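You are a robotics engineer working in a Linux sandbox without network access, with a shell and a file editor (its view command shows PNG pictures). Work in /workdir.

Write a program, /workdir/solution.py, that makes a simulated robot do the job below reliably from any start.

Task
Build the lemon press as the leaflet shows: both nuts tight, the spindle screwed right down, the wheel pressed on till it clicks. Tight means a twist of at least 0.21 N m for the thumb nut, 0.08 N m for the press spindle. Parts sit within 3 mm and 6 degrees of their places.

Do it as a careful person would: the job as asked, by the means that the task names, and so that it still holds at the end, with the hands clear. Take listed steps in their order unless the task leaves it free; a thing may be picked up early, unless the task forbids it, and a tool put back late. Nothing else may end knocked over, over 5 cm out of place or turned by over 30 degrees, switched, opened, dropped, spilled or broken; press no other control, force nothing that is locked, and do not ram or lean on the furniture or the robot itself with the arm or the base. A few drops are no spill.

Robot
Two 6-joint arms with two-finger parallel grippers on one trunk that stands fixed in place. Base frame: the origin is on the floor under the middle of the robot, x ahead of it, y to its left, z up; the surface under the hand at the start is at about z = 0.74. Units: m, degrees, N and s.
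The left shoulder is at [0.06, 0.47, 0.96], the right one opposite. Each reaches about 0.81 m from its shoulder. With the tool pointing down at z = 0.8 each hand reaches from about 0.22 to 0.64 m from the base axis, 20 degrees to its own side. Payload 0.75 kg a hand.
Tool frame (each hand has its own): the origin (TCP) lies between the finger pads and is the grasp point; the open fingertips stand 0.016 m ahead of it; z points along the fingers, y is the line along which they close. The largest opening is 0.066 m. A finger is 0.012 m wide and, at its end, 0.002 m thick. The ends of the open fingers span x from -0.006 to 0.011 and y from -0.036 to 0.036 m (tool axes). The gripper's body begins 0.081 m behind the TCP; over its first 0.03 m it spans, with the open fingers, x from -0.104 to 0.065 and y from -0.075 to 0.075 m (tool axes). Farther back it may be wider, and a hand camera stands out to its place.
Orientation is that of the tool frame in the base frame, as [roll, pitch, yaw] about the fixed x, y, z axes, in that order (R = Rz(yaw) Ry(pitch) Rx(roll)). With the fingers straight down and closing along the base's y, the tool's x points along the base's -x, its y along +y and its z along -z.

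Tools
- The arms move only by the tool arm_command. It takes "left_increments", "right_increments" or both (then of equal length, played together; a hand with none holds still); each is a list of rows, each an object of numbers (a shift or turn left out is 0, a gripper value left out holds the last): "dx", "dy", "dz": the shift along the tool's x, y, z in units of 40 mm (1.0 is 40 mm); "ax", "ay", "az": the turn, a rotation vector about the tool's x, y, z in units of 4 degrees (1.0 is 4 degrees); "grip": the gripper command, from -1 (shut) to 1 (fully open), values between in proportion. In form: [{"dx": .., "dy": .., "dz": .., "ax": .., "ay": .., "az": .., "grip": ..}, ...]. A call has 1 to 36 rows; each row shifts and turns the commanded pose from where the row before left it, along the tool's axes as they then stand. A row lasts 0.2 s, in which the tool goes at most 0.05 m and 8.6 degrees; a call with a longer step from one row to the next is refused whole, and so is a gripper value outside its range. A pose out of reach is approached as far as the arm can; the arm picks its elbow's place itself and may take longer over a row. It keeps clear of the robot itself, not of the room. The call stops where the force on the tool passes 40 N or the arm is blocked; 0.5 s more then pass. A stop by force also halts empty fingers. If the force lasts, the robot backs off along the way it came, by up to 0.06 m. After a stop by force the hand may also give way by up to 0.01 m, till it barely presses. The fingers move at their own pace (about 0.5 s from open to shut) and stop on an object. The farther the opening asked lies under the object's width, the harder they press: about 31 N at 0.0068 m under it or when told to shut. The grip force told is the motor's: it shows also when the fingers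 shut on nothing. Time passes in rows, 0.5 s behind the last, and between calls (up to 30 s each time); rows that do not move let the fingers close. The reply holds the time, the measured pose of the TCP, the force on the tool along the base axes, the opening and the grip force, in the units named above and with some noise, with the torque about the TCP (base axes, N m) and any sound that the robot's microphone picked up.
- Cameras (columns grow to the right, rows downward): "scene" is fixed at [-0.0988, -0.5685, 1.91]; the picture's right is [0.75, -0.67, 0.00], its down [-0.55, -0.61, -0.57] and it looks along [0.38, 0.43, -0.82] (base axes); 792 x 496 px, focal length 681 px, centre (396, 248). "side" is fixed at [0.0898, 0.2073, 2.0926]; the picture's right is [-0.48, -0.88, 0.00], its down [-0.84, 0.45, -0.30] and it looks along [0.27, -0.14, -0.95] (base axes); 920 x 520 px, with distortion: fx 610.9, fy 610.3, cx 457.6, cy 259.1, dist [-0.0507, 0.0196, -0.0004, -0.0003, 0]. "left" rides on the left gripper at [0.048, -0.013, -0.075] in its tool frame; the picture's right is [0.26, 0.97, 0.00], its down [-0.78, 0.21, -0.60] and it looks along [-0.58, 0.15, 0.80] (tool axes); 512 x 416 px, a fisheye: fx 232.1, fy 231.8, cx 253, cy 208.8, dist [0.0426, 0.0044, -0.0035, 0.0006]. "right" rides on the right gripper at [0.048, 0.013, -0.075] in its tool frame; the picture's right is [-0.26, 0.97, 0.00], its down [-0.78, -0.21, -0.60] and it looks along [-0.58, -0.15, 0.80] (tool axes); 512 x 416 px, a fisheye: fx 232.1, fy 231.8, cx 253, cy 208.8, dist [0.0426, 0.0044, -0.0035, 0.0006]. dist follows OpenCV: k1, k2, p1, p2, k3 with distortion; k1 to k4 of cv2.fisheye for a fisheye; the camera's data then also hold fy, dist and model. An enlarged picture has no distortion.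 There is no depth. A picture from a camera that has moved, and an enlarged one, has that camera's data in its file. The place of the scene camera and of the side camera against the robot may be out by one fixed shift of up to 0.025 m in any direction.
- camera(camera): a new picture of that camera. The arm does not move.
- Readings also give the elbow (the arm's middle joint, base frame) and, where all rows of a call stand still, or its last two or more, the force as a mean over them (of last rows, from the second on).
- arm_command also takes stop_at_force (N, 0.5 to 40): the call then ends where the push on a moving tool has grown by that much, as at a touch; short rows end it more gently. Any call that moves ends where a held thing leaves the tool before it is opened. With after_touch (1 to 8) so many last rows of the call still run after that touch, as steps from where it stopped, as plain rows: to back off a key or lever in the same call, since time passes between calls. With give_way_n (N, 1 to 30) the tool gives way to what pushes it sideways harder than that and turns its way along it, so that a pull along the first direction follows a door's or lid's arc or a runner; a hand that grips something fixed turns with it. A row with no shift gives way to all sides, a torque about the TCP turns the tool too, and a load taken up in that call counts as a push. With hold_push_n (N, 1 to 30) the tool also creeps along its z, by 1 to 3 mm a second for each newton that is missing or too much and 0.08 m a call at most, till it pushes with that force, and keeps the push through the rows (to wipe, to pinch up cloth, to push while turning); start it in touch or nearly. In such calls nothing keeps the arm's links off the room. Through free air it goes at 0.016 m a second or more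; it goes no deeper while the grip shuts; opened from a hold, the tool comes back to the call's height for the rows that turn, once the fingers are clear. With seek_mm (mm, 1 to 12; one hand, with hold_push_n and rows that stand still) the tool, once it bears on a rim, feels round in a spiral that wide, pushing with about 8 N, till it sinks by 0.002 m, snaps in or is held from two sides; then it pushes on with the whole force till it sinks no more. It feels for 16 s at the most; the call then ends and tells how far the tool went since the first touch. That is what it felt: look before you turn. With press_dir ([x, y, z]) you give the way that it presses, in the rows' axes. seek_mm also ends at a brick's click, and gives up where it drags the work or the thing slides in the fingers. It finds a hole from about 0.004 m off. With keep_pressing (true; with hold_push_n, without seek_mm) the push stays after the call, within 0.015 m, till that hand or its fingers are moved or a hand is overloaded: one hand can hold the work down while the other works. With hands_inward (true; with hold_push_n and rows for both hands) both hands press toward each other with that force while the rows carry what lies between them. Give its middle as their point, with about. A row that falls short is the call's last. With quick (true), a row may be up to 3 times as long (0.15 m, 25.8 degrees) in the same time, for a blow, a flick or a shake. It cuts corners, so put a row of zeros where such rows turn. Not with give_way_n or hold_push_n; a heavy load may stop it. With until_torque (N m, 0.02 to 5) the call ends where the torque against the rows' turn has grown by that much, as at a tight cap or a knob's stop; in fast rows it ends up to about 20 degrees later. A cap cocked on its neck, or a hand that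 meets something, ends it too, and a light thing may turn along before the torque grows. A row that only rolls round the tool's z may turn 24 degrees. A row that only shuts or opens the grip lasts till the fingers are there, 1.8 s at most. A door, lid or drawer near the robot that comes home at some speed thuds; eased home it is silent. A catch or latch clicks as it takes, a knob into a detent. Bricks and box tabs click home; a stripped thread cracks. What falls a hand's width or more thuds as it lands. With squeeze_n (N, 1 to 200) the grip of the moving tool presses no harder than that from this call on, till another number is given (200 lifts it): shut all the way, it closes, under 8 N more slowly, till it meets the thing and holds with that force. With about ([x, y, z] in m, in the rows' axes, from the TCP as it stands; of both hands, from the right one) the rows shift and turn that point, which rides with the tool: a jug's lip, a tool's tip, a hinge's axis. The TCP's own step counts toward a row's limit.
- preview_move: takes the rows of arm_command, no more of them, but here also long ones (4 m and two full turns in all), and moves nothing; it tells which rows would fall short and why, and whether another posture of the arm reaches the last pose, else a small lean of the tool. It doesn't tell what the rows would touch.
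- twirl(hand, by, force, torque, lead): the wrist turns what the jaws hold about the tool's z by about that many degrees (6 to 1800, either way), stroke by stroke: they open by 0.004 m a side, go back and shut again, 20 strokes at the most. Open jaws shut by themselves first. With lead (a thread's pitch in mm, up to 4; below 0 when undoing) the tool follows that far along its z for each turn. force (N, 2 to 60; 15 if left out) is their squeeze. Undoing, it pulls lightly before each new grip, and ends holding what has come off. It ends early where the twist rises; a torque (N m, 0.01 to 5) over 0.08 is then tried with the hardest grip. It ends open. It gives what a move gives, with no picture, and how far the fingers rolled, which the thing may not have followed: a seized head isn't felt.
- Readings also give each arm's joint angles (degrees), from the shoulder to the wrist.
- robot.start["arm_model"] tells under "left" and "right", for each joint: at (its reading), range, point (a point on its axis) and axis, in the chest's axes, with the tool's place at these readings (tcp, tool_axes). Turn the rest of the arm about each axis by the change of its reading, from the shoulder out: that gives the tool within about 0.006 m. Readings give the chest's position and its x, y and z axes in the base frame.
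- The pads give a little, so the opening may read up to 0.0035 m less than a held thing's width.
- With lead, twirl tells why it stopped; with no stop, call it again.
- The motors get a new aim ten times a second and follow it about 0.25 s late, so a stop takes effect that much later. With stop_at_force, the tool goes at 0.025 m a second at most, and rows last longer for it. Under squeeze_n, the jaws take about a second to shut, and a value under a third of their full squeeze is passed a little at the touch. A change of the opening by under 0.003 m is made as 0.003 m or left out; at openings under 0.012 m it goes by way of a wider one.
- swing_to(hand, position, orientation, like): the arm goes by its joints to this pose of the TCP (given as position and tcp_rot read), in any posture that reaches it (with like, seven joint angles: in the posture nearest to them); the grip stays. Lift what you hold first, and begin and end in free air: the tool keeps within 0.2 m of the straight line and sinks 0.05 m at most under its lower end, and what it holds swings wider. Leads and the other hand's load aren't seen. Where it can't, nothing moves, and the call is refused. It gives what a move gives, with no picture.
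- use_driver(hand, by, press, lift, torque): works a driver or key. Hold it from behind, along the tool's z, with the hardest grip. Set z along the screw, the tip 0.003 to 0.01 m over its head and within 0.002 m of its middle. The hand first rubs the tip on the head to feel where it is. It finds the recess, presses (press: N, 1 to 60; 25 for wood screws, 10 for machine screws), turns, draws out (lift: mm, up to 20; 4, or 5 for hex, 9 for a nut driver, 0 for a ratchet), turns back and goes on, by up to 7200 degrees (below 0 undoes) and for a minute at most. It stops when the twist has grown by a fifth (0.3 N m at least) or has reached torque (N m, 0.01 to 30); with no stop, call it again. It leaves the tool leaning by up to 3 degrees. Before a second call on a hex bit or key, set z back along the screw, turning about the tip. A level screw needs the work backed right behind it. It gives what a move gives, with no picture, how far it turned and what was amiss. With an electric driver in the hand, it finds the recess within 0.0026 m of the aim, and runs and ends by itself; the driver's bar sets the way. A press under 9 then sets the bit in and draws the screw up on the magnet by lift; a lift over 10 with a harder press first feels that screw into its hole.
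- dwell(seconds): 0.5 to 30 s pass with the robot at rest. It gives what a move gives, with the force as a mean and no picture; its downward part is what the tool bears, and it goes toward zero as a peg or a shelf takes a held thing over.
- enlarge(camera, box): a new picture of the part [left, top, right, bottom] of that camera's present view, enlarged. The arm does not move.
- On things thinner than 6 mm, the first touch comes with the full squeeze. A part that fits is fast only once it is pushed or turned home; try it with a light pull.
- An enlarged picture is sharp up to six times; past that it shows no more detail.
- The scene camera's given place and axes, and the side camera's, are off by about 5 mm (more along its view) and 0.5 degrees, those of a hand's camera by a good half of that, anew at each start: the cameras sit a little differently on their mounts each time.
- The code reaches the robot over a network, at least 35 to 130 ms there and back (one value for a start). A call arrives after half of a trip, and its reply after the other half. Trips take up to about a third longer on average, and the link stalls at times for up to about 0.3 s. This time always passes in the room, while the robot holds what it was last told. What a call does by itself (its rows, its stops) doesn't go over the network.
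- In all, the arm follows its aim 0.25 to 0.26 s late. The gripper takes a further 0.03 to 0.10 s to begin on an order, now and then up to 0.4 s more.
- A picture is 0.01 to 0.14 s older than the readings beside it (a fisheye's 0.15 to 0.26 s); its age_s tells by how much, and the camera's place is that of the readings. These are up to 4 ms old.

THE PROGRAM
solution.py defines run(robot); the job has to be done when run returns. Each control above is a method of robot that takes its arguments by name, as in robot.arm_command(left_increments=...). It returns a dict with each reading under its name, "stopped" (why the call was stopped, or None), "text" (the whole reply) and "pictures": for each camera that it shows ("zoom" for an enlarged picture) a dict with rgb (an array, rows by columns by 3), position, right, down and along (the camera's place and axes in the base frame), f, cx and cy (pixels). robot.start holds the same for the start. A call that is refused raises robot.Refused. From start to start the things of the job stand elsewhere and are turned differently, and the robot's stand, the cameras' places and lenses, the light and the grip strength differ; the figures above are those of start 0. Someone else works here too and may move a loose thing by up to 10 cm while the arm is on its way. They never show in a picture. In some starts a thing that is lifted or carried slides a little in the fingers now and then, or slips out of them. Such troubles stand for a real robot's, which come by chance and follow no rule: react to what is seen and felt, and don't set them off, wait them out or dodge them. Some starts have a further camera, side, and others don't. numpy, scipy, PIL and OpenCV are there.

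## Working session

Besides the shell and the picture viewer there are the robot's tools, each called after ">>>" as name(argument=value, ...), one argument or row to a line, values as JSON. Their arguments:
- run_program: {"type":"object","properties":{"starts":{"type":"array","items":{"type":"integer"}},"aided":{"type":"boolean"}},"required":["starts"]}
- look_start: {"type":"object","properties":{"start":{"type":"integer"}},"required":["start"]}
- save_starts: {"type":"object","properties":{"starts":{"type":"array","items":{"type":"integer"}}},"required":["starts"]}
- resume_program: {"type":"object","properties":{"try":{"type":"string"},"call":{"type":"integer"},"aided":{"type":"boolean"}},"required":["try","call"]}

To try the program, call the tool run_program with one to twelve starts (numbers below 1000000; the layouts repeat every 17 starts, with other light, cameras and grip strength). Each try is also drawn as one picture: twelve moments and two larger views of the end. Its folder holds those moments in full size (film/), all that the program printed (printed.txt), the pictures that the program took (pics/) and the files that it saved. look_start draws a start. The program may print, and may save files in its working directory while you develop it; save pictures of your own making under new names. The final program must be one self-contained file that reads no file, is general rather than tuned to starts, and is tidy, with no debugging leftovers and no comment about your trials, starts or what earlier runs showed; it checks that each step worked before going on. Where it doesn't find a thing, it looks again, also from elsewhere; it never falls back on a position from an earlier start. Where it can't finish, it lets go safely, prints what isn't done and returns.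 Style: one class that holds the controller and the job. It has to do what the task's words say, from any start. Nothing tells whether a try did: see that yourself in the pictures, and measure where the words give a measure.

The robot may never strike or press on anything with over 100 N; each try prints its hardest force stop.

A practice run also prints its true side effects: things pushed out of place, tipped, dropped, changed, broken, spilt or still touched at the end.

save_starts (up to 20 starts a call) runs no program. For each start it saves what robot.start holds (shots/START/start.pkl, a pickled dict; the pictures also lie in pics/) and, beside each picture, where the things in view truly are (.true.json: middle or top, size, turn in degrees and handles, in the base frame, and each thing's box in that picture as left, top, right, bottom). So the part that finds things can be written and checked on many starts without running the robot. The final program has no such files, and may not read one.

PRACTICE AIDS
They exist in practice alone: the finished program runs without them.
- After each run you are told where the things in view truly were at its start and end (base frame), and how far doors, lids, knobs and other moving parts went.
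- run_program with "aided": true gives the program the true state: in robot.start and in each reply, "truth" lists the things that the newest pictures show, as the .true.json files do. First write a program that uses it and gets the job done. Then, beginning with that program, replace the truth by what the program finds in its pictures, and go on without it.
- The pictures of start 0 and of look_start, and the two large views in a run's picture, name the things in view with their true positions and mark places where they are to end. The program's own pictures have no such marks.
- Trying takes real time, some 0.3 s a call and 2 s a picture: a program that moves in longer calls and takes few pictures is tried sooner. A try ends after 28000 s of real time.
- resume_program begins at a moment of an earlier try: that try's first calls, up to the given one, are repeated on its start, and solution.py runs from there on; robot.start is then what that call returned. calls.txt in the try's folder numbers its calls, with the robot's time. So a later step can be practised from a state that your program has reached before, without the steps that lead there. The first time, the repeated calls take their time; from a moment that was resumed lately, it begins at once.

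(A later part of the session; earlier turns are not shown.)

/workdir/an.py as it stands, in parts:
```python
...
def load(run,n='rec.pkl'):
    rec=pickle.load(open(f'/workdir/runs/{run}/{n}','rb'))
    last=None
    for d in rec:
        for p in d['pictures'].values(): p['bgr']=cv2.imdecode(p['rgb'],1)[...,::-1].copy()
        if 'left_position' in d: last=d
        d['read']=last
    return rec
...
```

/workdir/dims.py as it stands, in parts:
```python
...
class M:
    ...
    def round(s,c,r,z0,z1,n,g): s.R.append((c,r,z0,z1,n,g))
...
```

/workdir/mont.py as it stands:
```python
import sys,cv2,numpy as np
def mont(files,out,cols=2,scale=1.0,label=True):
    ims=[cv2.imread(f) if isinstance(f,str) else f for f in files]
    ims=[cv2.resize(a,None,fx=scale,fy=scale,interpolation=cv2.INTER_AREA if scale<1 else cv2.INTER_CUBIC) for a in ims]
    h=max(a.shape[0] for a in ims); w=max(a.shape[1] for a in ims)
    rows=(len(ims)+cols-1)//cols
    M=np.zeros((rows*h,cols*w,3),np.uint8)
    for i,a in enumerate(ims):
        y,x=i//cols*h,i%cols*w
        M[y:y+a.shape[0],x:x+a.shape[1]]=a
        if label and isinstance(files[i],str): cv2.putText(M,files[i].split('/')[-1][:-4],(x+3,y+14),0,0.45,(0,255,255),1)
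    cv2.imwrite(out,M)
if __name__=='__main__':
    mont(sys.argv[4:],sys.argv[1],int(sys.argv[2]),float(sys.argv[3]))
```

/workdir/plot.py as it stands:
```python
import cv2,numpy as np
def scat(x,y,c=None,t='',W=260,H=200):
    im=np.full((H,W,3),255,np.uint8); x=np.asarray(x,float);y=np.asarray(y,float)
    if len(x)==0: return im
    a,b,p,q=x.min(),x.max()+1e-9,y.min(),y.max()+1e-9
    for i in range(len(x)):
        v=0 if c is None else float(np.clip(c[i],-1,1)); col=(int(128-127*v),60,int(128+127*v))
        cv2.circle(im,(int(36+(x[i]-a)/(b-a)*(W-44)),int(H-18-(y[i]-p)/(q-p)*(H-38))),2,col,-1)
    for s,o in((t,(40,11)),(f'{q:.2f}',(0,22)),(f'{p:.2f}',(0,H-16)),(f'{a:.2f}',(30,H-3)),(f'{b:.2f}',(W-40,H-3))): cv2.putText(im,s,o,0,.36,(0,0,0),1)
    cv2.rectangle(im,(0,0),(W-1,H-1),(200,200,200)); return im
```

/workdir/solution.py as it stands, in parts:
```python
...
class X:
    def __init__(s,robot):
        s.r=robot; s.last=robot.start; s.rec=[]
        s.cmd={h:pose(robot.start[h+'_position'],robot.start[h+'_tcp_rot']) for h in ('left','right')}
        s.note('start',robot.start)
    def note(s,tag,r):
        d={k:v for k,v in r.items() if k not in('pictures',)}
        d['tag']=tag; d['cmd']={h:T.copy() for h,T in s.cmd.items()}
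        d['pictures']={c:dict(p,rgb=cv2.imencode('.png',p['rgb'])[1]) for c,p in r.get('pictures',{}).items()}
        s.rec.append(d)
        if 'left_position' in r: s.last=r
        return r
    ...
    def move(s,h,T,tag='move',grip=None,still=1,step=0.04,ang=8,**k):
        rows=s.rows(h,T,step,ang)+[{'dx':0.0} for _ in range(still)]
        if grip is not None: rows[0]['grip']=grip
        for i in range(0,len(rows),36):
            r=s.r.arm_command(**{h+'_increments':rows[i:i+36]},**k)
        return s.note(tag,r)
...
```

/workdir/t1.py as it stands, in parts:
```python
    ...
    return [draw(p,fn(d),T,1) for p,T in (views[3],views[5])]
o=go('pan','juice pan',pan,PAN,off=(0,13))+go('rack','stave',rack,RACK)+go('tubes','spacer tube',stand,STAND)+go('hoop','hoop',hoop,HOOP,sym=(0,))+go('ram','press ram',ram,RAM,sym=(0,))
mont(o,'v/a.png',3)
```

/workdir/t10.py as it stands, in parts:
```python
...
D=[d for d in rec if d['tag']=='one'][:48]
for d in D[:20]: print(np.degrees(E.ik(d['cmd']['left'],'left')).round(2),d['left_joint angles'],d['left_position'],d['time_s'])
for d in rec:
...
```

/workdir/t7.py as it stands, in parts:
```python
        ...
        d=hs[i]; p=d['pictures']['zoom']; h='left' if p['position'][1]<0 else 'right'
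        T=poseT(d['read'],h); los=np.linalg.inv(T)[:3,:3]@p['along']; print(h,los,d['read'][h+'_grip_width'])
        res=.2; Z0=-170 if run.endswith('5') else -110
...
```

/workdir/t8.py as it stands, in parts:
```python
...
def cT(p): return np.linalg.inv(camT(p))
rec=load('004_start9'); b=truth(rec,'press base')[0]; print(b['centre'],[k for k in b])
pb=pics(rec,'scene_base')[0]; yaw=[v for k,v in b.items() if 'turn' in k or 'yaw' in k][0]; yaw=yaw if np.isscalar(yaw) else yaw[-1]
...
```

View /workdir/v/a.png

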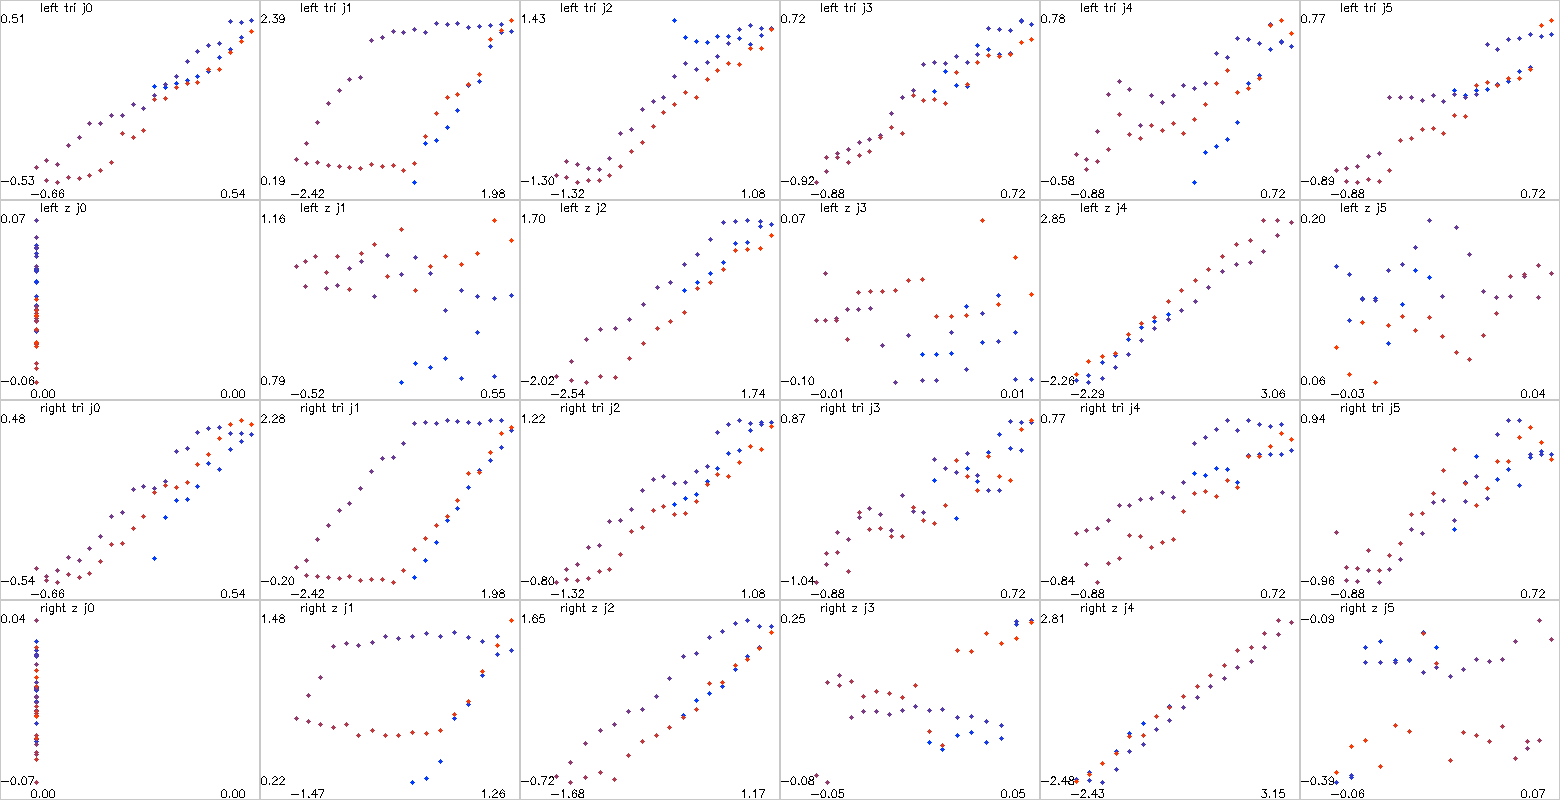

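```bash
mkdir -p /workdir/src && cd /workdir
cat > src/10_geometry.py <<'E'
"""Builds the lemon press with two arms.

Lengths are in millimetres and angles in degrees. A pose is a 4 x 4 matrix; a twist is a shift followed by a
rotation vector. The poses of all things and the arms' calibration form one Kalman filter, which is fed by
fitting the edges of each thing's shape to the cameras' pictures.
"""
import itertools
from types import SimpleNamespace as Record

import cv2
import numpy as np
from scipy.spatial import ConvexHull
from scipy.spatial.transform import Rotation

TABLE = 740.0
RADIAN = np.pi / 180
UP = np.array([0.0, 0.0, 1.0])


# ---------------------------------------------------------------------------------------------------- geometry

def shift(x=0.0, y=0.0, z=0.0):
    pose = np.eye(4)
    pose[:3, 3] = x, y, z
    return pose


def turn(axis, angle):
    i, j = {"x": (1, 2), "y": (2, 0), "z": (0, 1)}[axis]
    pose = np.eye(4)
    pose[i, i] = pose[j, j] = np.cos(angle * RADIAN)
    pose[j, i] = np.sin(angle * RADIAN)
    pose[i, j] = -pose[j, i]
    return pose


def on_table(x, y, yaw=0.0):
    return shift(x, y, TABLE) @ turn("z", yaw)


def yaw_of(pose):
    return np.arctan2(pose[1, 0], pose[0, 0]) / RADIAN


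def angle_between(a, b):
    return np.arctan2(length(np.cross(a, b)), np.dot(a, b)) / RADIAN


def length(vectors):
    return np.linalg.norm(vectors, axis=-1)


def unit(vectors):
    return vectors / (length(vectors)[..., None] + 1e-12)


def place_points(pose, points):
    return points @ pose[:3, :3].T + pose[:3, 3]


def invert(pose):
    inverse = np.eye(4)
    inverse[:3, :3] = pose[:3, :3].T
    inverse[:3, 3] = -pose[:3, 3] @ pose[:3, :3]
    return inverse


def pose_of(twist):
    pose = shift(*twist[:3])
    pose[:3, :3] = cv2.Rodrigues(np.asarray(twist[3:], float) * RADIAN)[0]
    return pose


def twist_between(start, end):
    step = invert(start) @ end
    return np.r_[step[:3, 3], Rotation.from_matrix(step[:3, :3]).as_rotvec() / RADIAN]


def adjoint(pose):
    """The matrix that carries a twist from the pose's own axes to the axes in which the pose is given."""
    matrix = np.zeros((6, 6))
    matrix[:3, :3] = matrix[3:, 3:] = pose[:3, :3]
    matrix[:3, 3:] = np.cross(pose[:3, 3], pose[:3, :3].T).T * RADIAN
    return matrix


# -------------------------------------------------------------------------------------------------- kinematics

SHOULDER = {"left": np.array([60.0, 470.0, 960.0]), "right": np.array([60.0, -470.0, 960.0])}
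JOINT_SIGNS = {"left": np.array([-1, 1, 1, -1, 1, -1]), "right": np.ones(6)}
JOINT_AXES = "zyyxyx"
ELBOW_OFFSET, UPPER_ARM, FOREARM, WRIST_TO_TOOL = 59.55, 300.0, 300.0, 200.3
LINKS = [np.eye(4), np.eye(4), shift(ELBOW_OFFSET, 0, UPPER_ARM) @ turn("y", -90), shift(FOREARM), np.eye(4), np.eye(4)]
FLANGE = shift(WRIST_TO_TOOL) @ turn("y", 90)


def link_poses(side, joints):
    """The poses of the six links, from the waist outward, and last that of the tool."""
    poses = [shift(*SHOULDER[side])]
    for link, axis, angle in zip(LINKS, JOINT_AXES, joints * JOINT_SIGNS[side]):
        poses.append(poses[-1] @ link @ turn(axis, angle))
    return poses[1:] + [poses[-1] @ FLANGE]


def tool_pose(side, joints):
    return link_poses(side, joints)[-1]


def joint_twists(side, joints):
    """The twist in the base frame for one degree of each joint, as columns."""
    poses = link_poses(side, joints)
    axes = np.array([pose[:3, "xyz".index(axis)] for pose, axis in zip(poses, JOINT_AXES)]) * JOINT_SIGNS[side][:, None]
    return np.vstack([np.cross([pose[:3, 3] for pose in poses[:6]], axes).T * RADIAN, axes.T])


def solve_joints(side, pose):
    """The joint angles with the elbow up for a pose of the tool, or None if it is out of reach."""
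    wrist = pose[:3, 3] - WRIST_TO_TOOL * pose[:3, 2] - SHOULDER[side]
    upper, crook = np.hypot(ELBOW_OFFSET, UPPER_ARM), np.arctan2(ELBOW_OFFSET, UPPER_ARM)
    cosine = (wrist @ wrist - upper ** 2 - FOREARM ** 2) / (2 * upper * FOREARM)
    if abs(cosine) > 1:
        return None
    bend = np.arccos(cosine)
    rise = np.arctan2(wrist[2], np.hypot(*wrist[:2])) + np.arctan2(FOREARM * np.sin(bend), upper + FOREARM * cosine)
    waist, shoulder, elbow = np.array([np.arctan2(wrist[1], wrist[0]), np.pi / 2 - crook - rise, bend + crook]) / RADIAN
    hand = (turn("z", waist) @ turn("y", shoulder + elbow - 90)).T @ pose @ turn("y", -90)
    wrist_angles = np.arctan2([hand[1, 0], np.hypot(hand[1, 0], hand[2, 0]), hand[0, 1]],
                              [-hand[2, 0], hand[0, 0], hand[0, 2]])
    return np.r_[waist, shoulder, elbow, wrist_angles / RADIAN] * JOINT_SIGNS[side]


def leaning(side, point, tilt=0.0, twist=0.0):
    """A tool pose whose fingers point down and, by the tilt, away from the shoulder."""
    outward = np.asarray(point) - SHOULDER[side]
    return shift(*point) @ turn("z", np.arctan2(outward[1], outward[0]) / RADIAN) @ turn("y", 180 - tilt) @ turn("z", twist)


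E
cat > src/20_shapes.py <<'E'
# ------------------------------------------------------------------------------------------------------ shapes
# A shape has sharp edges (points with tangents), upright cylinders whose outline depends on the view, convex
# solids that hide what lies behind them, and a skin of coloured surface points.

PLATE_TOP, ROD_OFFSET, ROD_TOP = 11.8, 93.0, 137.0
PAN_FLOOR, BOSS_TOP, POCKET_RADIUS = 3.0, 15.0, 40.1
STAVE_LENGTH, TUBE_LENGTH, BEAM_HEIGHT, NUT_HEIGHT, HOOP_HEIGHT, RAM_HEIGHT = 64.0, 92.0, 20.0, 12.0, 15.0, 68.0
THREAD_LENGTH, COLLAR_HEIGHT, STUB_TOP, WHEEL_HEIGHT = 46.0, 14.0, 26.0, 25.0
MOST_FACES = 18


def new_shape():
    return Record(points=[], tangents=[], cylinders=[], solids=[])


def circle(radius, centre=(0, 0), corners=72):
    angles = (np.arange(corners) + 0.5) * 2 * np.pi / corners
    return np.c_[np.cos(angles), np.sin(angles)] * radius + centre


def rectangle(half_x, half_y, centre=(0, 0), rounding=0.0, corners=24):
    arcs = circle(1.0, corners=corners if rounding else 4)
    return np.sign(arcs) * [half_x - rounding, half_y - rounding] + arcs * rounding + centre


def turned(outline, angle):
    return np.asarray(outline, float) @ turn("z", angle)[:2, :2].T


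def at_height(outline, z):
    return np.c_[outline, np.full(len(outline), z)]


def add_edge(shape, corners, spacing):
    """Samples a chain of straight lines evenly."""
    corners = np.asarray(corners, float)
    steps = np.diff(corners, axis=0)
    along = np.r_[0, np.cumsum(length(steps))]
    count = max(1, round(along[-1] / spacing))
    marks = (np.arange(count) + 0.5) * along[-1] / count
    piece = np.searchsorted(along, marks) - 1
    shape.tangents.append(unit(steps[piece]))
    shape.points.append(corners[piece] + unit(steps[piece]) * (marks - along[piece])[:, None])


def add_rim(shape, outline, z, spacing):
    add_edge(shape, at_height(np.vstack([outline, outline[:1]]), z), spacing)


def add_uprights(shape, outline, bottom, top, spacing):
    for x, y in outline:
        add_edge(shape, [(x, y, bottom), (x, y, top)], spacing)


def add_prism(shape, outline, bottom, top, colour):
    shape.solids.append((np.vstack([at_height(outline, bottom), at_height(outline, top)]), colour))


def add_cylinder(shape, radius, bottom, top, colour, centre=(0, 0), spacing=None):
    add_prism(shape, circle(radius, centre, 16), bottom, top, colour)
    if spacing:
        for z in np.arange(bottom + spacing / 2, top, spacing):
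            shape.cylinders.append((*centre, z, radius))


def add_ring(shape, inner, outer, bottom, top, colour, pieces=16):
    inside, outside = circle(inner / np.cos(np.pi / pieces), corners=pieces), circle(outer, corners=pieces)
    for k in range(pieces):
        add_prism(shape, [inside[k - 1], outside[k - 1], outside[k], inside[k]], bottom, top, colour)


def depth_in(planes, points):
    """How far each point lies inside each solid (points by solids); negative outside."""
    heights = points @ planes[..., :3].reshape(-1, 3).T + planes[..., 3].ravel()
    return -heights.reshape(len(points), *planes.shape[:2]).max(axis=2)


def finish(shape, spacing=4.0):
    """Turns the lists into arrays, the solids into their faces' planes, and samples the skin."""
    shape.points, shape.tangents = (np.vstack(rows + [np.zeros((0, 3))]) for rows in (shape.points, shape.tangents))
    shape.cylinders = np.reshape(shape.cylinders, (-1, 4))
    planes, skin, colours = [], [], []
    for corners, colour in shape.solids:
        hull = ConvexHull(corners)
        faces = np.unique(hull.equations.round(4) + 0.0, axis=0)
        planes.append(np.resize(faces, (MOST_FACES, 4)))
        for face in faces:
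            flat = corners[np.abs(corners @ face[:3] + face[3]) < 0.05]
            middle = flat.mean(axis=0)
            axes = np.linalg.svd(flat - middle)[2][:2]
            reach = np.abs((flat - middle) @ axes.T).max(axis=0)
            ticks = [((np.arange(n) + 0.5) / n * 2 - 1) * r for r, n in zip(reach, np.ceil(2 * reach / spacing))]
            grid = middle + np.array(list(itertools.product(*ticks))) @ axes
            grid = grid[depth_in(faces[None], grid)[:, 0] > -0.1]
            skin.append(np.c_[grid, np.tile(face[:3], (len(grid), 1))])
            colours += [colour] * len(grid)
    shape.planes, skin = np.array(planes), np.vstack(skin)
    outer = depth_in(shape.planes, skin[:, :3] + 0.3 * skin[:, 3:]).max(axis=1) < 0
    shape.skin, shape.normals, shape.colours = skin[outer, :3], skin[outer, 3:], np.array(colours)[outer]
    shape.corners = np.vstack([corners for corners, _ in shape.solids])
    shape.middle = (shape.corners.min(axis=0) + shape.corners.max(axis=0)) / 2
    shape.radius = length(shape.corners - shape.middle).max()
    return shape


def base_shape():
    shape = new_shape()
    add_rim(shape, rectangle(114.5, 82.5, rounding=11.6), 11.5, 8)
    add_rim(shape, rectangle(115, 83, rounding=12), 1.0, 12)
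    add_prism(shape, rectangle(115, 83, rounding=12, corners=12), 0, 11.5, "green")
    for peg in np.vstack([rectangle(45, 74.5), rectangle(74.5, 45)]):
        add_cylinder(shape, 3.8, 11.5, 16.5, "green", peg, 2.5)
        add_rim(shape, circle(3.8, peg), 12, 4)
    for x in (-ROD_OFFSET, ROD_OFFSET):
        add_cylinder(shape, 3.95, 11.5, ROD_TOP - 1, "steel", (x, 0), 5)
        add_rim(shape, circle(3, (x, 0)), ROD_TOP, 2)
    return finish(shape)


def pan_shape():
    shape = new_shape()
    add_rim(shape, rectangle(69.7, 69.7, rounding=9.7), 19.5, 7)
    add_rim(shape, rectangle(70, 70, rounding=10), 0.7, 10)
    add_rim(shape, rectangle(67.7, 67.7, rounding=7.7), 19.5, 10)
    add_prism(shape, rectangle(70, 70, rounding=10, corners=12), 0, PAN_FLOOR, "cream")
    add_cylinder(shape, 35, 0, BOSS_TOP, "cream")
    for angle in range(0, 360, 90):
        add_prism(shape, turned(rectangle(1.2, 63, (68.8, 0)), angle), 0, 19.7, "cream")
    add_prism(shape, rectangle(11.9, 13, (0, -83)), 0, PAN_FLOOR, "cream")
    for side in (-1, 1):
        add_prism(shape, rectangle(1.25, 13, (side * 10.65, -83)), 0, 15, "cream")
        add_edge(shape, [(side * 11.9, -72, 15), (side * 11.9, -96, 15)], 4)
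    add_edge(shape, [(-11.9, -72, 0.3), (-11.9, -96, 0.3), (11.9, -96, 0.3), (11.9, -72, 0.3)], 4)
    for angle in range(90, 450, 36):
        wall = turned(rectangle(1.2, 7.8, (46.4, 0)), angle)
        wedge = np.vstack([turned([(35.3, 9.6), (44.7, 9.6)], angle), turned([(44.7, -9.6), (35.3, -9.6)], angle + 36)])
        for outline in (wall, wedge):
            add_prism(shape, outline, 0, BOSS_TOP, "cream")
            add_rim(shape, outline, BOSS_TOP, 4)
        add_edge(shape, at_height(turned([(35, -7.5), (35, 7.5)], angle), BOSS_TOP), 4)
    return finish(shape)


def rack_shape():
    shape = new_shape()
    outline = rectangle(90, 45)
    add_rim(shape, outline, 19, 6)
    add_rim(shape, outline, 0, 8)
    add_uprights(shape, outline, 1, 18, 6)
    add_prism(shape, outline, 0, 19, "brown")
    for slot in RACK_SLOTS:
        add_rim(shape, rectangle(10.25, 5.9, slot[:2, 3]), 19, 8)
    return finish(shape)


def stave_shape():
    shape = new_shape()
    add_uprights(shape, rectangle(8.8, 4.3), 3, STAVE_LENGTH - 3, 4)
    for z, end in ((2.3, 0.0), (STAVE_LENGTH - 2.3, STAVE_LENGTH)):
        add_rim(shape, rectangle(8.9, 4.4), z, 2)
        add_rim(shape, rectangle(7.5, 3.0), end, 2)
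    shape.solids.append((np.vstack([at_height(rectangle(8.8, 4.3), z) for z in (2.3, STAVE_LENGTH - 2.3)]
                                   + [at_height(rectangle(7.5, 3.0), z) for z in (0, STAVE_LENGTH)]), "wood"))
    return finish(shape, 3)


def hoop_shape():
    shape = new_shape()
    for radius, z in ((49.2, HOOP_HEIGHT), (37.3, HOOP_HEIGHT), (37.3, 12), (49.3, 0), (46.7, 0)):
        add_rim(shape, circle(radius), z, 5)
    add_ring(shape, 37.3, 49.3, 12, HOOP_HEIGHT, "steel", 24)
    add_ring(shape, 46.7, 49.3, 0, 12, "steel", 24)
    return finish(shape)


def ram_shape():
    shape = new_shape()
    add_rim(shape, circle(33.8), 13, 4)
    add_rim(shape, circle(34), 0.5, 4)
    add_rim(shape, circle(13.8), RAM_HEIGHT, 3)
    add_cylinder(shape, 34, 0, 13, "wood", spacing=4)
    add_cylinder(shape, 14, 13, RAM_HEIGHT - 3, "wood", spacing=4)
    add_cylinder(shape, 14, RAM_HEIGHT - 3, RAM_HEIGHT, "steel")
    return finish(shape)


def stand_shape():
    shape = new_shape()
    for outline, top in ((rectangle(52.5, 30, (5, 0)), 6), (rectangle(22.5, 30, (80, 0)), 24)):
        add_rim(shape, outline, top, 5)
        add_prism(shape, outline, 0, top, "brown")
    add_rim(shape, rectangle(75, 30, (27.5, 0)), 0, 6)
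    add_rim(shape, circle(7.5, (80, 0)), 24, 3)
    return finish(shape)


def tube_shape():
    shape = new_shape()
    add_cylinder(shape, 9, 0, TUBE_LENGTH, "steel", spacing=4)
    for radius, z in itertools.product((9, 4.4), (0, TUBE_LENGTH)):
        add_rim(shape, circle(radius), z, 2)
    return finish(shape)


def beam_shape():
    shape = new_shape()
    outline = rectangle(108, 15)
    add_prism(shape, outline, 0, BEAM_HEIGHT, "green")
    add_uprights(shape, outline, 1, BEAM_HEIGHT - 1, 4)
    for z in (0, BEAM_HEIGHT):
        add_rim(shape, outline, z, 4)
        for x, radius in ((-ROD_OFFSET, 4.6), (0, 6.6), (ROD_OFFSET, 4.6)):
            add_rim(shape, circle(radius, (x, 0)), z, 2)
    return finish(shape)


def nut_shape():
    shape = new_shape()
    add_cylinder(shape, 14.9, 1, NUT_HEIGHT - 1, "brass", spacing=2.5)
    add_cylinder(shape, 14, 0, NUT_HEIGHT, "brass")
    for z, rim in ((0, 1), (NUT_HEIGHT, NUT_HEIGHT - 1)):
        add_rim(shape, circle(4.3), z, 1.5)
        add_rim(shape, circle(14.7), rim, 2.5)
    return finish(shape)


def spindle_shape():
    """Its origin lies under the collar, its z points to the stub."""
    shape = new_shape()
    add_cylinder(shape, 14, 0, COLLAR_HEIGHT, "brass", spacing=2)
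    add_cylinder(shape, 5, COLLAR_HEIGHT, STUB_TOP, "steel", spacing=2)
    add_cylinder(shape, 5.7, 3 - THREAD_LENGTH, 0, "steel", spacing=2)
    add_cylinder(shape, 3.5, -THREAD_LENGTH, 0, "steel")
    for radius, z in ((13.8, 0.3), (13.8, COLLAR_HEIGHT - 0.3), (4.8, STUB_TOP - 0.2), (3.5, -THREAD_LENGTH)):
        add_rim(shape, circle(radius), z, 2)
    return finish(shape, 3)


def wheel_shape():
    shape = new_shape()
    add_cylinder(shape, 12, 0, WHEEL_HEIGHT, "red", spacing=2.5)
    add_rim(shape, circle(11.6), WHEEL_HEIGHT - 0.4, 2)
    add_ring(shape, 33.6, 41.4, 0.8, 9.2, "red")
    for radius, z in itertools.product((33.8, 41.2), (1, 9)):
        add_rim(shape, circle(radius), z, 4)
    return finish(shape)


def finger_shape(side):
    """A finger on the tool's positive or negative y, with the jaws shut."""
    def inner(x, z):
        return x, side * 0.092 * (16 - z), z

    def outer(x, z):
        return x, side * min(1.3 + 0.465 * (16 - z), 26.5), z

    shape = new_shape()
    blade = [(-1.5, 16), (8.5, 16), (20, -36), (-20.8, -36)]
    knuckle = [(20, -36), (28, -44), (29, -52), (22, -61), (-22, -61), (-27.5, -54), (-20.8, -36)]
    for outline in (blade, knuckle, rectangle(20, 8, (0, -68))):
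        shape.solids.append((np.array([face(x, z) for x, z in outline for face in (inner, outer)]), "dark"))
    add_edge(shape, [outer(17.8, -26), outer(8.5, 16)], 2)
    add_edge(shape, [inner(-20.8, -36), inner(-1.5, 16), inner(8.5, 16), inner(17.8, -26)], 2)
    return finish(shape)


def palm_shape(side):
    """The rail, the motor, the hand camera and the bracket behind the fingers."""
    shape = new_shape()
    for outline, front, back in ((rectangle(20, 75), -74, -101), (rectangle(32, 27, (-9, 0)), -89, -215),
                                 (rectangle(23, 13, (43, 13 * side)), -68, -93),
                                 (rectangle(40, 23, (-78, 0)), -95, -143)):
        add_prism(shape, outline, back, front, "dark")
    return finish(shape, 8)


RACK_SLOTS = [shift(34 * k, y, 5) for y in (-26, 26) for k in range(-2, 3)]
STAND_SLOTS = [shift(x, 0, 6) for x in (-27.5, 27.5)]


E
cat > src/30_belief.py <<'E'
# ---------------------------------------------------------------------------------------------- the controller

CAMERA_MOUNT = {"left": pose_of([48.2, -12.8, -74.7, -31.15, -24.0, 72.45]),
                "right": pose_of([48.2, 12.8, -74.7, -25.7, -33.35, 100.8])}
OFFSET_SPREAD = np.array([2.0, 2.0, 2.0, 4.0, 3.0, 3.0])
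PLAY = np.array([0.08, 0.12, 0.12, 0.15, 0.15, 0.15])
RESTING = np.array([1, 1, 0.002, 0.002, 0.002, 1])


class PressBuilder:
    class Trouble(Exception):
        """A step did not work out."""

    def __init__(self, robot):
        self.robot = robot
        self.covariance = np.zeros((0, 0))
        self.bodies = []
        self.shapes = {"base": base_shape(), "pan": pan_shape(), "rack": rack_shape(), "stave": stave_shape(),
                       "hoop": hoop_shape(), "ram": ram_shape(), "stand": stand_shape(), "tube": tube_shape(),
                       "beam": beam_shape(), "nut": nut_shape(), "spindle": spindle_shape(), "wheel": wheel_shape()}
        self.arms = {side: self.add_arm(side) for side in ("left", "right")}
        self.scene = self.add_body("scene", None, self.given_pose(robot.start["pictures"]["scene"]),
                                   [12, 12, 14, 0.5, 0.5, 0.5])
        self.note(robot.start)

    # ------------------------------------------------------------------------------------------------- belief

    def add_states(self, spread):
        first, count = len(self.covariance), len(spread)
        self.covariance = np.pad(self.covariance, (0, count))
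        self.covariance[first:, first:] = np.diag(np.square(spread))
        return slice(first, first + count)

    def add_body(self, kind, parent, pose, spread, shape=None):
        """Adds a thing whose pose is given against its parent: another body, an arm, or None for the room."""
        body = Record(kind=kind, shape=shape or self.shapes.get(kind), parent=parent, pose=pose,
                      states=self.add_states(spread))
        self.bodies.append(body)
        return body

    def add_arm(self, side):
        """An arm's true joint angles are its readings plus fixed offsets, a sag under its weight, and play."""
        arm = Record(kind="arm", side=side, errors=np.zeros(15), joints=np.zeros(6), opening=66.0, held=None,
                     states=self.add_states(np.r_[OFFSET_SPREAD, PLAY, 2.0, 2.0, 2.0]))
        arm.camera = self.add_body("camera", arm, CAMERA_MOUNT[side], [2.5, 2.5, 2.5, 0.4, 0.4, 0.4])
        arm.palm = self.add_body("palm", arm, np.eye(4), np.zeros(6), palm_shape(-1 if side == "left" else 1))
        arm.fingers = [self.add_body("finger", arm, np.eye(4), np.zeros(6), finger_shape(sign)) for sign in (-1, 1)]
        return arm

    @staticmethod
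    def error_matrix(arm, joints):
        """How the arm's error states add to its joint angles in this posture."""
        links = link_poses(arm.side, joints)
        middle = links[6][:3, 3] - 100 * links[6][:3, 2]
        sag = np.zeros((6, 3))
        for column, joint in enumerate((1, 2, 4)):
            sag[joint, column] = np.cross(middle - links[joint][:3, 3], -UP) @ links[joint][:3, 1] / 500
        return np.hstack([np.eye(6), np.eye(6), sag])

    def true_joints(self, arm, joints):
        return joints + self.error_matrix(arm, joints) @ arm.errors

    def where(self, body):
        """The believed pose in the base frame; for an arm that of its tool."""
        if body is None:
            return np.eye(4)
        if body.kind == "arm":
            return tool_pose(body.side, self.true_joints(body, body.joints))
        return self.where(body.parent) @ body.pose

    def sensitivity(self, body):
        """The body's twist in the base frame for a unit of each state."""
        matrix = np.zeros((6, len(self.covariance)))
        while body is not None and body.kind != "arm":
            matrix[:, body.states] = adjoint(self.where(body))
            body = body.parent
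        if body is not None:
            twists = joint_twists(body.side, self.true_joints(body, body.joints))
            matrix[:, body.states] = twists @ self.error_matrix(body, body.joints)
        return matrix

    def relative_sensitivity(self, body, other):
        """The same for the body's motion against another, in the body's own axes."""
        return adjoint(invert(self.where(body))) @ (self.sensitivity(body) - self.sensitivity(other))

    def correct(self, change):
        for arm in self.arms.values():
            arm.errors = arm.errors + change[arm.states]
        for body in self.bodies:
            if change[body.states].any():
                body.pose = body.pose @ pose_of(change[body.states])

    def put(self, body, parent, pose, spread):
        """Starts the belief about a body afresh; the spread is given in the parent's axes."""
        body.parent, body.pose = parent, pose
        self.covariance[body.states] = 0
        self.covariance[:, body.states] = 0
        self.loosen(body, spread)

    def loosen(self, body, spread):
        axes = np.kron(np.eye(2), body.pose[:3, :3])
        self.covariance[body.states, body.states] += axes.T @ np.diag(np.square(spread)) @ axes

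    def note(self, reply):
        """Takes over the readings of a reply."""
        for side, arm in self.arms.items():
            pose = shift(*np.multiply(reply[side + "_position"], 1000))
            pose[:3, :3] = Rotation.from_euler("xyz", reply[side + "_tcp_rot"], degrees=True).as_matrix()
            joints = solve_joints(side, pose)
            self.set_joints(arm, np.delete(reply[side + "_joint angles"], 2) if joints is None else joints)
            arm.opening, arm.grip_force = reply[side + "_grip_width"] * 1000, reply[side + "_grip_force"]
            for sign, finger in zip((-1, 1), arm.fingers):
                finger.pose = shift(y=sign * arm.opening / 2)
        return reply

    def set_joints(self, arm, joints):
        """What is known of the joints' play fades as they move."""
        kept = np.full(6, np.exp(-np.abs(joints - arm.joints).max() / 15))
        play = np.arange(6, 12) + arm.states.start
        arm.joints = joints
        arm.errors[6:12] *= kept
        self.covariance[play] *= kept[:, None]
        self.covariance[:, play] *= kept
        self.covariance[play, play] += (1 - kept ** 2) * PLAY ** 2

E
cat > src/40_vision.py <<'E'
    # ------------------------------------------------------------------------------------------------- vision

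    @staticmethod
    def given_pose(picture):
        pose = shift(*np.multiply(picture["position"], 1000))
        pose[:3, :3] = Rotation.from_matrix(np.c_[picture["right"], picture["down"], picture["along"]]).as_matrix()
        return pose

    def make_view(self, picture, camera):
        image = np.log(picture["rgb"].astype(np.float32) + 25)
        return Record(picture=picture, camera=camera, image=cv2.GaussianBlur(image, (0, 0), 0.7), slopes={})

    @staticmethod
    def project(picture, points):
        """Pixels for points given in the camera's axes."""
        flat = points[..., :2]
        if picture.get("model") == "fisheye":
            angle = np.arctan2(length(flat), points[..., 2])
            flat = unit(flat) * (angle * np.polyval([*picture["dist"][::-1], 1], angle ** 2))[..., None]
        else:
            flat = flat / np.maximum(points[..., 2:], 1e-6)
        return flat * [picture["f"], picture.get("fy", picture["f"])] + [picture["cx"], picture["cy"]]

    @staticmethod
    def in_frame(picture, pixels):
        height, width = picture["rgb"].shape[:2]
        inside = np.all((pixels > 4) & (pixels < [width - 5, height - 5]), axis=-1)
        if picture.get("model") == "fisheye":
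            inside &= length(pixels - [picture["cx"], picture["cy"]]) < 0.49 * width
        return inside

    @staticmethod
    def blocked(planes, points, eye, margin):
        """Which points cannot be seen from the eye, for solids that are grown by the margin."""
        normals, size = planes[..., :3].reshape(-1, 3).T, (len(points), *planes.shape[:2])
        room = (margin - planes[..., 3].ravel() - points @ normals).reshape(size)
        rate = ((eye - points) @ normals).reshape(size)
        cross = room / np.where(rate == 0, 1e-9, rate)
        return np.any(np.where(rate < 0, cross, 0).max(axis=2) < np.where(rate >= 0, cross, 1).min(axis=2), axis=1)

    def screens(self, camera, body):
        """The shapes that may stand between a camera and a body, as (shape, pose, margin)."""
        eye, middle = self.where(camera)[:3, 3], place_points(self.where(body), body.shape.middle)
        found = []
        for other in self.bodies:
            if other.shape is None or other is body or (other.kind == "palm" and other.parent is camera.parent):
                continue
            pose = self.where(other)
            centre = place_points(pose, other.shape.middle)
            share = np.clip((centre - eye) @ (middle - eye) / length(middle - eye) ** 2, 0, 1)
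            if length(eye + share * (middle - eye) - centre) < other.shape.radius + share * body.shape.radius:
                found.append((other.shape, pose, 1.0 if other.kind in ("finger", "palm") else -0.3))
        return found

    def visible(self, view, shape, pose, points, screens):
        """Which points of a shape show in the view, with the shape at a pose in the camera's axes."""
        seen = self.in_frame(view.picture, self.project(view.picture, place_points(pose, points)))
        camera = self.where(view.camera)
        for other, other_pose, margin in [(shape, camera @ pose, -0.35)] + screens:
            to_other = invert(other_pose) @ camera
            seen[seen] = ~self.blocked(other.planes, place_points(to_other @ pose, points[seen]), to_other[:3, 3], margin)
        return seen

    def edges(self, view, shape, pose, screens):
        """The points and tangents of the shape's edges and outlines that show in the view."""
        eye = invert(pose)[:3, 3]
        points, tangents = [shape.points], [shape.tangents]
        toward = eye[:2] - shape.cylinders[:, :2]
        spread = np.arccos(np.minimum(shape.cylinders[:, 3] / length(toward), 1))
        for sign in (-1, 1):
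            angle = np.arctan2(toward[:, 1], toward[:, 0]) + sign * spread
            points.append(shape.cylinders[:, :3] + shape.cylinders[:, 3:] * np.c_[np.cos(angle), np.sin(angle), 0 * angle])
            tangents.append(np.tile(UP, (len(angle), 1)))
        points, tangents = np.vstack(points), np.vstack(tangents)
        keep = length(np.cross(unit(points - eye), tangents)) > 0.15
        keep[keep] = self.visible(view, shape, pose, points[keep], screens)
        return points[keep], tangents[keep]

    def pixel_flow(self, view, pose, points):
        """The points' pixels, and how these move for a unit of each twist of the shape."""
        pixels = self.project(view.picture, place_points(pose, points))
        moved = [self.project(view.picture, place_points(pose @ pose_of(step), points)) for step in 0.01 * np.eye(6)]
        return pixels, (np.stack(moved, axis=2) - pixels[..., None]) / 0.01

    def pixel_normals(self, view, pose, points, tangents):
        along = unit(self.project(view.picture, place_points(pose, points + 0.02 * tangents))
                     - self.project(view.picture, place_points(pose, points)))
        return along[:, ::-1] * [-1, 1]

    @staticmethod
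    def slopes(view, blur):
        """The strength of the picture's edges across eight directions, less what all directions share."""
        if blur not in view.slopes:
            image = cv2.GaussianBlur(view.image, (0, 0), 0.6 * blur)
            across, down = cv2.Sobel(image, -1, 1, 0) / 8, cv2.Sobel(image, -1, 0, 1) / 8
            maps = np.stack([length(across * float(np.cos(a)) + down * float(np.sin(a))) for a in np.arange(8) * np.pi / 8])
            maps = maps / (maps.max(axis=0) + 0.06 / blur)
            view.slopes[blur] = maps - maps.mean(axis=0)
        return view.slopes[blur]

    def search_edges(self, view, pose, points, tangents, root):
        """Searches the likely poses (pose + root @ offset) on ever finer grids for the best overlap of edges."""
        pick = np.linspace(0, len(points) - 1, min(len(points), 160)).astype(int)
        points, tangents = points[pick], tangents[pick]
        height, width = view.image.shape[:2]
        offset, reach = np.zeros(6), None
        while True:
            here = pose @ pose_of(root @ offset)
            pixels, flow = self.pixel_flow(view, here, points)
            normals = self.pixel_normals(view, here, points, tangents)
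            if reach is None:
                _, spread, axes = np.linalg.svd((flow @ root).reshape(-1, 6) / np.sqrt(len(points)), full_matrices=False)
                reach = 3 * spread
            if reach.max() < 4:
                return offset
            step = next(s for s in (2, 3, 4, 6, 8, 12, 16, 24, 32, 64) if np.prod(2 * (reach // s) + 1) < 30000 or s == 64)
            ticks = [np.arange(-(r // step), r // step + 1) * step / max(s, 1e-9) for r, s in zip(reach, spread)]
            trials = np.stack(np.meshgrid(*ticks), axis=-1).reshape(-1, 6) @ axes
            moved = (trials @ (flow @ root).reshape(-1, 6).T + pixels.ravel() + 0.5).astype(np.int32)
            direction = np.round(np.arctan2(normals[:, 1], normals[:, 0]) * 8 / np.pi).astype(int) % 8
            score = self.slopes(view, step)[direction, moved[:, 1::2].clip(0, height - 1), moved[:, ::2].clip(0, width - 1)]
            offset = offset + trials[np.argmax(score.mean(axis=1) - 0.004 * np.sum((offset + trials) ** 2, axis=1))]
            reach = np.minimum(reach, 1.5 * step if step > 2 else 0)

    @staticmethod
    def match_edges(view, pixels, normals, spread):
        """For each point, the distance along its normal to the likeliest edge, and that edge's strength."""
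        reach = int(2 * spread) + 2
        ticks = np.arange(-reach - 1, reach + 2)
        profile = 0
        for aside in (-1.5, 0, 1.5):
            at = (pixels + aside * normals[:, ::-1] * [1, -1])[:, None] + ticks[:, None] * normals[:, None]
            profile += cv2.remap(view.image, at.astype(np.float32), None, cv2.INTER_LINEAR, borderMode=cv2.BORDER_REPLICATE)
        slope = length(profile[:, 2:] - profile[:, :-2]) / 6
        before, here, after = slope[:, :-2], slope[:, 1:-1], slope[:, 2:]
        score = ((here >= before) & (here > after)) * np.minimum(here, 0.2) * np.exp(-0.5 * (ticks[2:-2] / spread) ** 2)
        rows, best = np.arange(len(pixels)), score.argmax(axis=1)
        before, here, after = before[rows, best], here[rows, best], after[rows, best]
        fraction = np.clip(0.5 * (before - after) / np.minimum(before - 2 * here + after, -1e-9), -0.5, 0.5)
        return ticks[2:-2][best] + fraction, np.clip((here - 0.012) / 0.04, 0, 1) * (score[rows, best] > 0)

    def fit(self, view, body):
        """Fits a body's edges to a view, within what the belief allows; None if too little of it shows."""
        start = invert(self.where(view.camera)) @ self.where(body)
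        screens = self.screens(view.camera, body)
        points, tangents = self.edges(view, body.shape, start, screens)
        if len(points) < 15:
            return None
        matrix = self.relative_sensitivity(body, view.camera)
        floor = np.square(np.r_[[0.12] * 3, [0.15 / body.shape.radius / RADIAN] * 3])
        root = np.linalg.cholesky(matrix @ self.covariance @ matrix.T + np.diag(floor))
        offset = self.search_edges(view, start, points, tangents, root)
        for spread in (3.0, 2.0, 1.5, 1.2):
            pose = start @ pose_of(root @ offset)
            if spread > 1.8:
                points, tangents = self.edges(view, body.shape, pose, screens)
                if len(points) < 15:
                    return None
            pixels, flow = self.pixel_flow(view, pose, points)
            normals = self.pixel_normals(view, pose, points, tangents)
            distance, strength = self.match_edges(view, pixels, normals, spread)
            flow = np.einsum("ni,nij->nj", normals, flow)
            noise = np.hypot(0.35, 0.25 * length(flow[:, :3]))
            flow, step = flow @ root, np.zeros(6)
            for tolerance in np.geomspace(spread, 0.5 * spread, 4):
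                miss = (distance - flow @ step) / np.maximum(tolerance, 1.5 * noise)
                weight = strength / (1 + miss ** 2) ** 2 / noise ** 2 * min(0.4, 60 / len(points))
                information = flow.T @ (flow * weight[:, None]) + np.eye(6)
                step = np.linalg.solve(information, flow.T @ (weight * distance) - offset)
            offset = offset + step
        agreeing = (np.abs(distance - flow @ step) < 2 * noise) & (strength > 0.1)
        return Record(pose=start @ pose_of(root @ offset), offset=offset, information=information,
                      gain=np.linalg.solve(root, matrix @ self.covariance).T, share=agreeing.mean(), count=len(points))

    def observe(self, view, body):
        """Updates the belief from a body's edges in a view. True if it was seen where it should be."""
        for _ in range(3):
            fit = self.fit(view, body)
            if fit is None or fit.share < 0.4 or length(fit.offset) > 7:
                return False
            before = self.where(view.camera), self.where(body)
            self.correct(fit.gain @ fit.offset)
            if np.abs(twist_between(invert(before[0]) @ before[1], fit.pose)).max() < 4:
                break
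        self.covariance -= fit.gain @ (np.eye(6) - np.linalg.inv(fit.information)) @ fit.gain.T
        return True

E
cat > build.py <<'E'
import glob,sys
def core(): return ''.join(open(f).read() for f in sorted(glob.glob('/workdir/src/*.py')))
if __name__=='__main__':
    s=core(); open('/workdir/core.py','w').write(s)
    if len(sys.argv)>1: open('/workdir/solution.py','w').write(s+''.join('\n\n'+open(f).read() for f in sys.argv[1:] if f!='final'))
E
cat > off.py <<'E'
# offline helpers on top of core
import subprocess; subprocess.run(['python3','/workdir/build.py'])
from core import *
import core,an,time,pickle
from mont import mont
from plot import scat
def rgbpic(p): return dict(p,rgb=p['bgr'][...,::-1])
def tpose(t,dz=0): return on_table(t['centre'][0]*1e3,t['centre'][1]*1e3,t['yaw'])@shift(z=dz)
def from_truth(b,truth,sd=2):
    th={}
    for t in truth: th.setdefault(t['name'],[]).append(t)
    S=RESTING*[sd,sd,1,1,1,sd/2]; W={}
    def add(k,T,parent=None,s=S): W.setdefault(k,[]).append(b.add_body(k,parent,T,s)); return W[k][-1]
    add('base',tpose(th['press base'][0])); add('pan',tpose(th['juice pan'][0])@shift(y=13))
    for n,k in(('hoop','hoop'),('press ram','ram')):
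        if n in th: add(k,tpose(th[n][0]))
    if len(th.get('stave',[]))==10:
        c=np.mean([t['centre'] for t in th['stave']],0)*1e3; r=add('rack',on_table(c[0],c[1],th['stave'][0]['yaw']))
        for s in RACK_SLOTS: add('stave',s,r,[.4,.4,.1,.2,.2,1])
    if len(th.get('spacer tube',[]))==2:
        c=np.mean([t['centre'] for t in th['spacer tube']],0)*1e3; r=add('stand',on_table(c[0],c[1],th['spacer tube'][0]['yaw']))
        for s in STAND_SLOTS: add('tube',s,r,[.4,.4,.1,.2,.2,1])
    return W
def draw(b,view,bodies=None,scale=2,col=(255,0,255),im=None):
    if im is None:
        im=cv2.resize(view.picture['rgb'][...,::-1],None,fx=scale,fy=scale,interpolation=cv2.INTER_CUBIC); im=np.clip(255*(im/255.)**.75,0,255).astype(np.uint8)
    for o in bodies or b.bodies:
        if o.shape is None or o.kind=='palm': continue
        T=invert(b.where(view.camera))@b.where(o); P,t=b.edges(view,o.shape,T,b.screens(view.camera,o))
        for u in (b.project(view.picture,place_points(T,P))+.5)*scale-.5: cv2.circle(im,(int(u[0]*16),int(u[1]*16)),12,col,-1,cv2.LINE_AA,4)
    return im
def fake(rec):
    st=dict(rec[0]); st['pictures']={k:rgbpic(p) for k,p in st['pictures'].items()}; return PressBuilder(Record(start=st))
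E
cat > t11.py <<'E'
from off import *
import sys
run=sys.argv[1]; rec=an.load(run); t0=time.time(); b=fake(rec); print('init',time.time()-t0); W=from_truth(b,rec[0]['truth'])
order=W['base']+W.get('rack',[])+W['pan']+W.get('stand',[])+W.get('hoop',[])+W.get('ram',[]); ims=[]
for d in rec[1:]:
    if 'left_position' in d: b.note(d)
    if not d['tag'].endswith('_cal'): continue
    h=d['tag'][:-4]; arm=b.arms[h]; v=b.make_view(rgbpic(d['pictures'][h]),arm.camera); s=''; t0=time.time(); C0=b.where(arm.camera)
    for o in order:
        f=b.fit(v,o)
        if f is None: continue
        ok=b.observe(v,o); s+=f' {o.kind}:{f.count},{f.share:.2f},{length(f.offset):.1f}{"" if ok else "!"}'
    if len(ims)%40<8: print(h[0],twist_between(C0,b.where(arm.camera)).round(1),s,f'{time.time()-t0:.1f}')
    ims.append(draw(b,v,scale=1.5) if len(ims)%40 in(0,5,20) else None)
for a in b.arms.values(): print(a.errors.round(2),twist_between(CAMERA_MOUNT[a.side],a.camera.pose).round(2))
mont([a for a in ims if a is not None],'v/a.png',3,.75)
E
python3 t11.py 008_start5
```

```text
init 0.2673308849334717
l [-3.7  3.2  3.4 -0.6  0.5  4.2]  base:301,0.81,1.2 rack:35,0.94,0.4 pan:299,0.61,0.5 stand:143,0.70,1.2 hoop:185,0.82,0.9 0.6
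l [-0.1  0.3  0.5 -0.  -0.  -0.1]  base:196,0.95,0.4 pan:388,0.51,1.6 0.1
l [-0.1 -0.6 -0.8  0.1  0.1  0.3]  base:296,0.88,1.3 pan:231,0.52,0.5 stand:141,0.62,1.1 hoop:74,0.73,1.6 0.2
l [ 0.7  2.5  0.4 -0.1 -0.1 -0.1]  base:218,0.87,1.7 rack:86,0.91,0.8 hoop:157,0.89,1.1 ram:78,0.92,1.1 0.2
l [-0.4 -0.2 -0.4  0.1 -0.2 -0. ]  base:148,0.85,0.6 pan:385,0.52,0.5 stand:131,0.79,0.7 0.2
l [ 0.4  0.1 -1.  -0.1  0.1 -0. ]  base:47,0.85,0.4 rack:43,0.91,0.3 stand:44,0.55,2.0 hoop:174,0.80,2.1 ram:110,0.83,0.7 0.2
l [ 0.2  0.6 -0.1  0.2 -0.2 -0.1]  base:286,0.82,0.9 rack:123,0.90,1.7 pan:375,0.49,0.6 stand:135,0.41,1.8 hoop:131,0.89,1.8 ram:82,0.89,2.6 0.2
l [ 0.  -0.4 -0.1 -0.1 -0.1 -0. ]  base:159,0.96,1.5 rack:90,0.97,2.0 hoop:177,0.84,2.1 ram:134,0.82,0.3 0.1
r [ 2.  -9.9 -8.  -3.7  4.4 -2.7]  base:254,0.83,1.8 pan:307,0.65,1.6 stand:42,0.38,1.2! hoop:160,0.66,0.7 0.7
r [ 3.6  3.7 -1.2 -0.7  0.2 -0. ]  base:304,0.81,2.3 rack:139,0.46,0.5 pan:332,0.63,4.1 stand:41,0.76,2.7 hoop:169,0.66,0.8 ram:116,0.66,1.2 0.2
r [-1.5  0.4  0.3 -0.1 -0.3 -0.2]  base:274,0.82,2.3 rack:80,0.57,1.0 pan:171,0.74,3.1 stand:134,0.94,2.7 hoop:171,0.71,1.0 ram:136,0.68,0.6 0.2
r [-5.8 -4.8 -4.  -0.7  0.1 -0.7]  base:288,0.73,4.5 rack:113,0.58,1.3 pan:249,0.73,2.4 stand:108,0.79,2.7 hoop:185,0.57,0.5 ram:136,0.56,2.3 0.2
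r [ 0.6  0.1  1.  -0.2  0.2 -0.2]  base:267,0.84,1.2 rack:140,0.53,1.0 pan:61,0.74,2.3 stand:116,0.96,1.8 hoop:116,0.58,0.5 0.2
r [-0.2 -0.6 -1.4 -0.1  0.2 -0. ]  base:195,0.86,2.1 pan:377,0.69,2.4 stand:125,0.70,4.6 hoop:27,0.63,0.5 0.1
r [-0.3 -1.2  0.   0.   0.   0. ]  base:234,0.84,1.4 rack:33,0.58,0.8 pan:113,0.59,1.4 hoop:158,0.66,0.3 ram:135,0.72,0.3 0.2
r [-0.6  0.2  1.1 -0.2 -0.  -0.1]  base:191,0.87,0.9 pan:226,0.64,2.3 hoop:35,0.86,0.2 0.1
[ 0.92  0.28  0.42 -3.46 -0.43 -0.07  0.   -0.    0.    0.    0.    0.    0.23 -1.44  0.36] [-1.62  2.41  0.94 -0.16 -0.01  0.05]
[ 1.86  0.28 -0.12 -3.21 -2.73 -2.5   0.01  0.01 -0.01  0.02  0.    0.02 -0.17  0.14 -0.35] [-0.6  -0.51 -1.67 -0.35 -0.05 -0.17]
```

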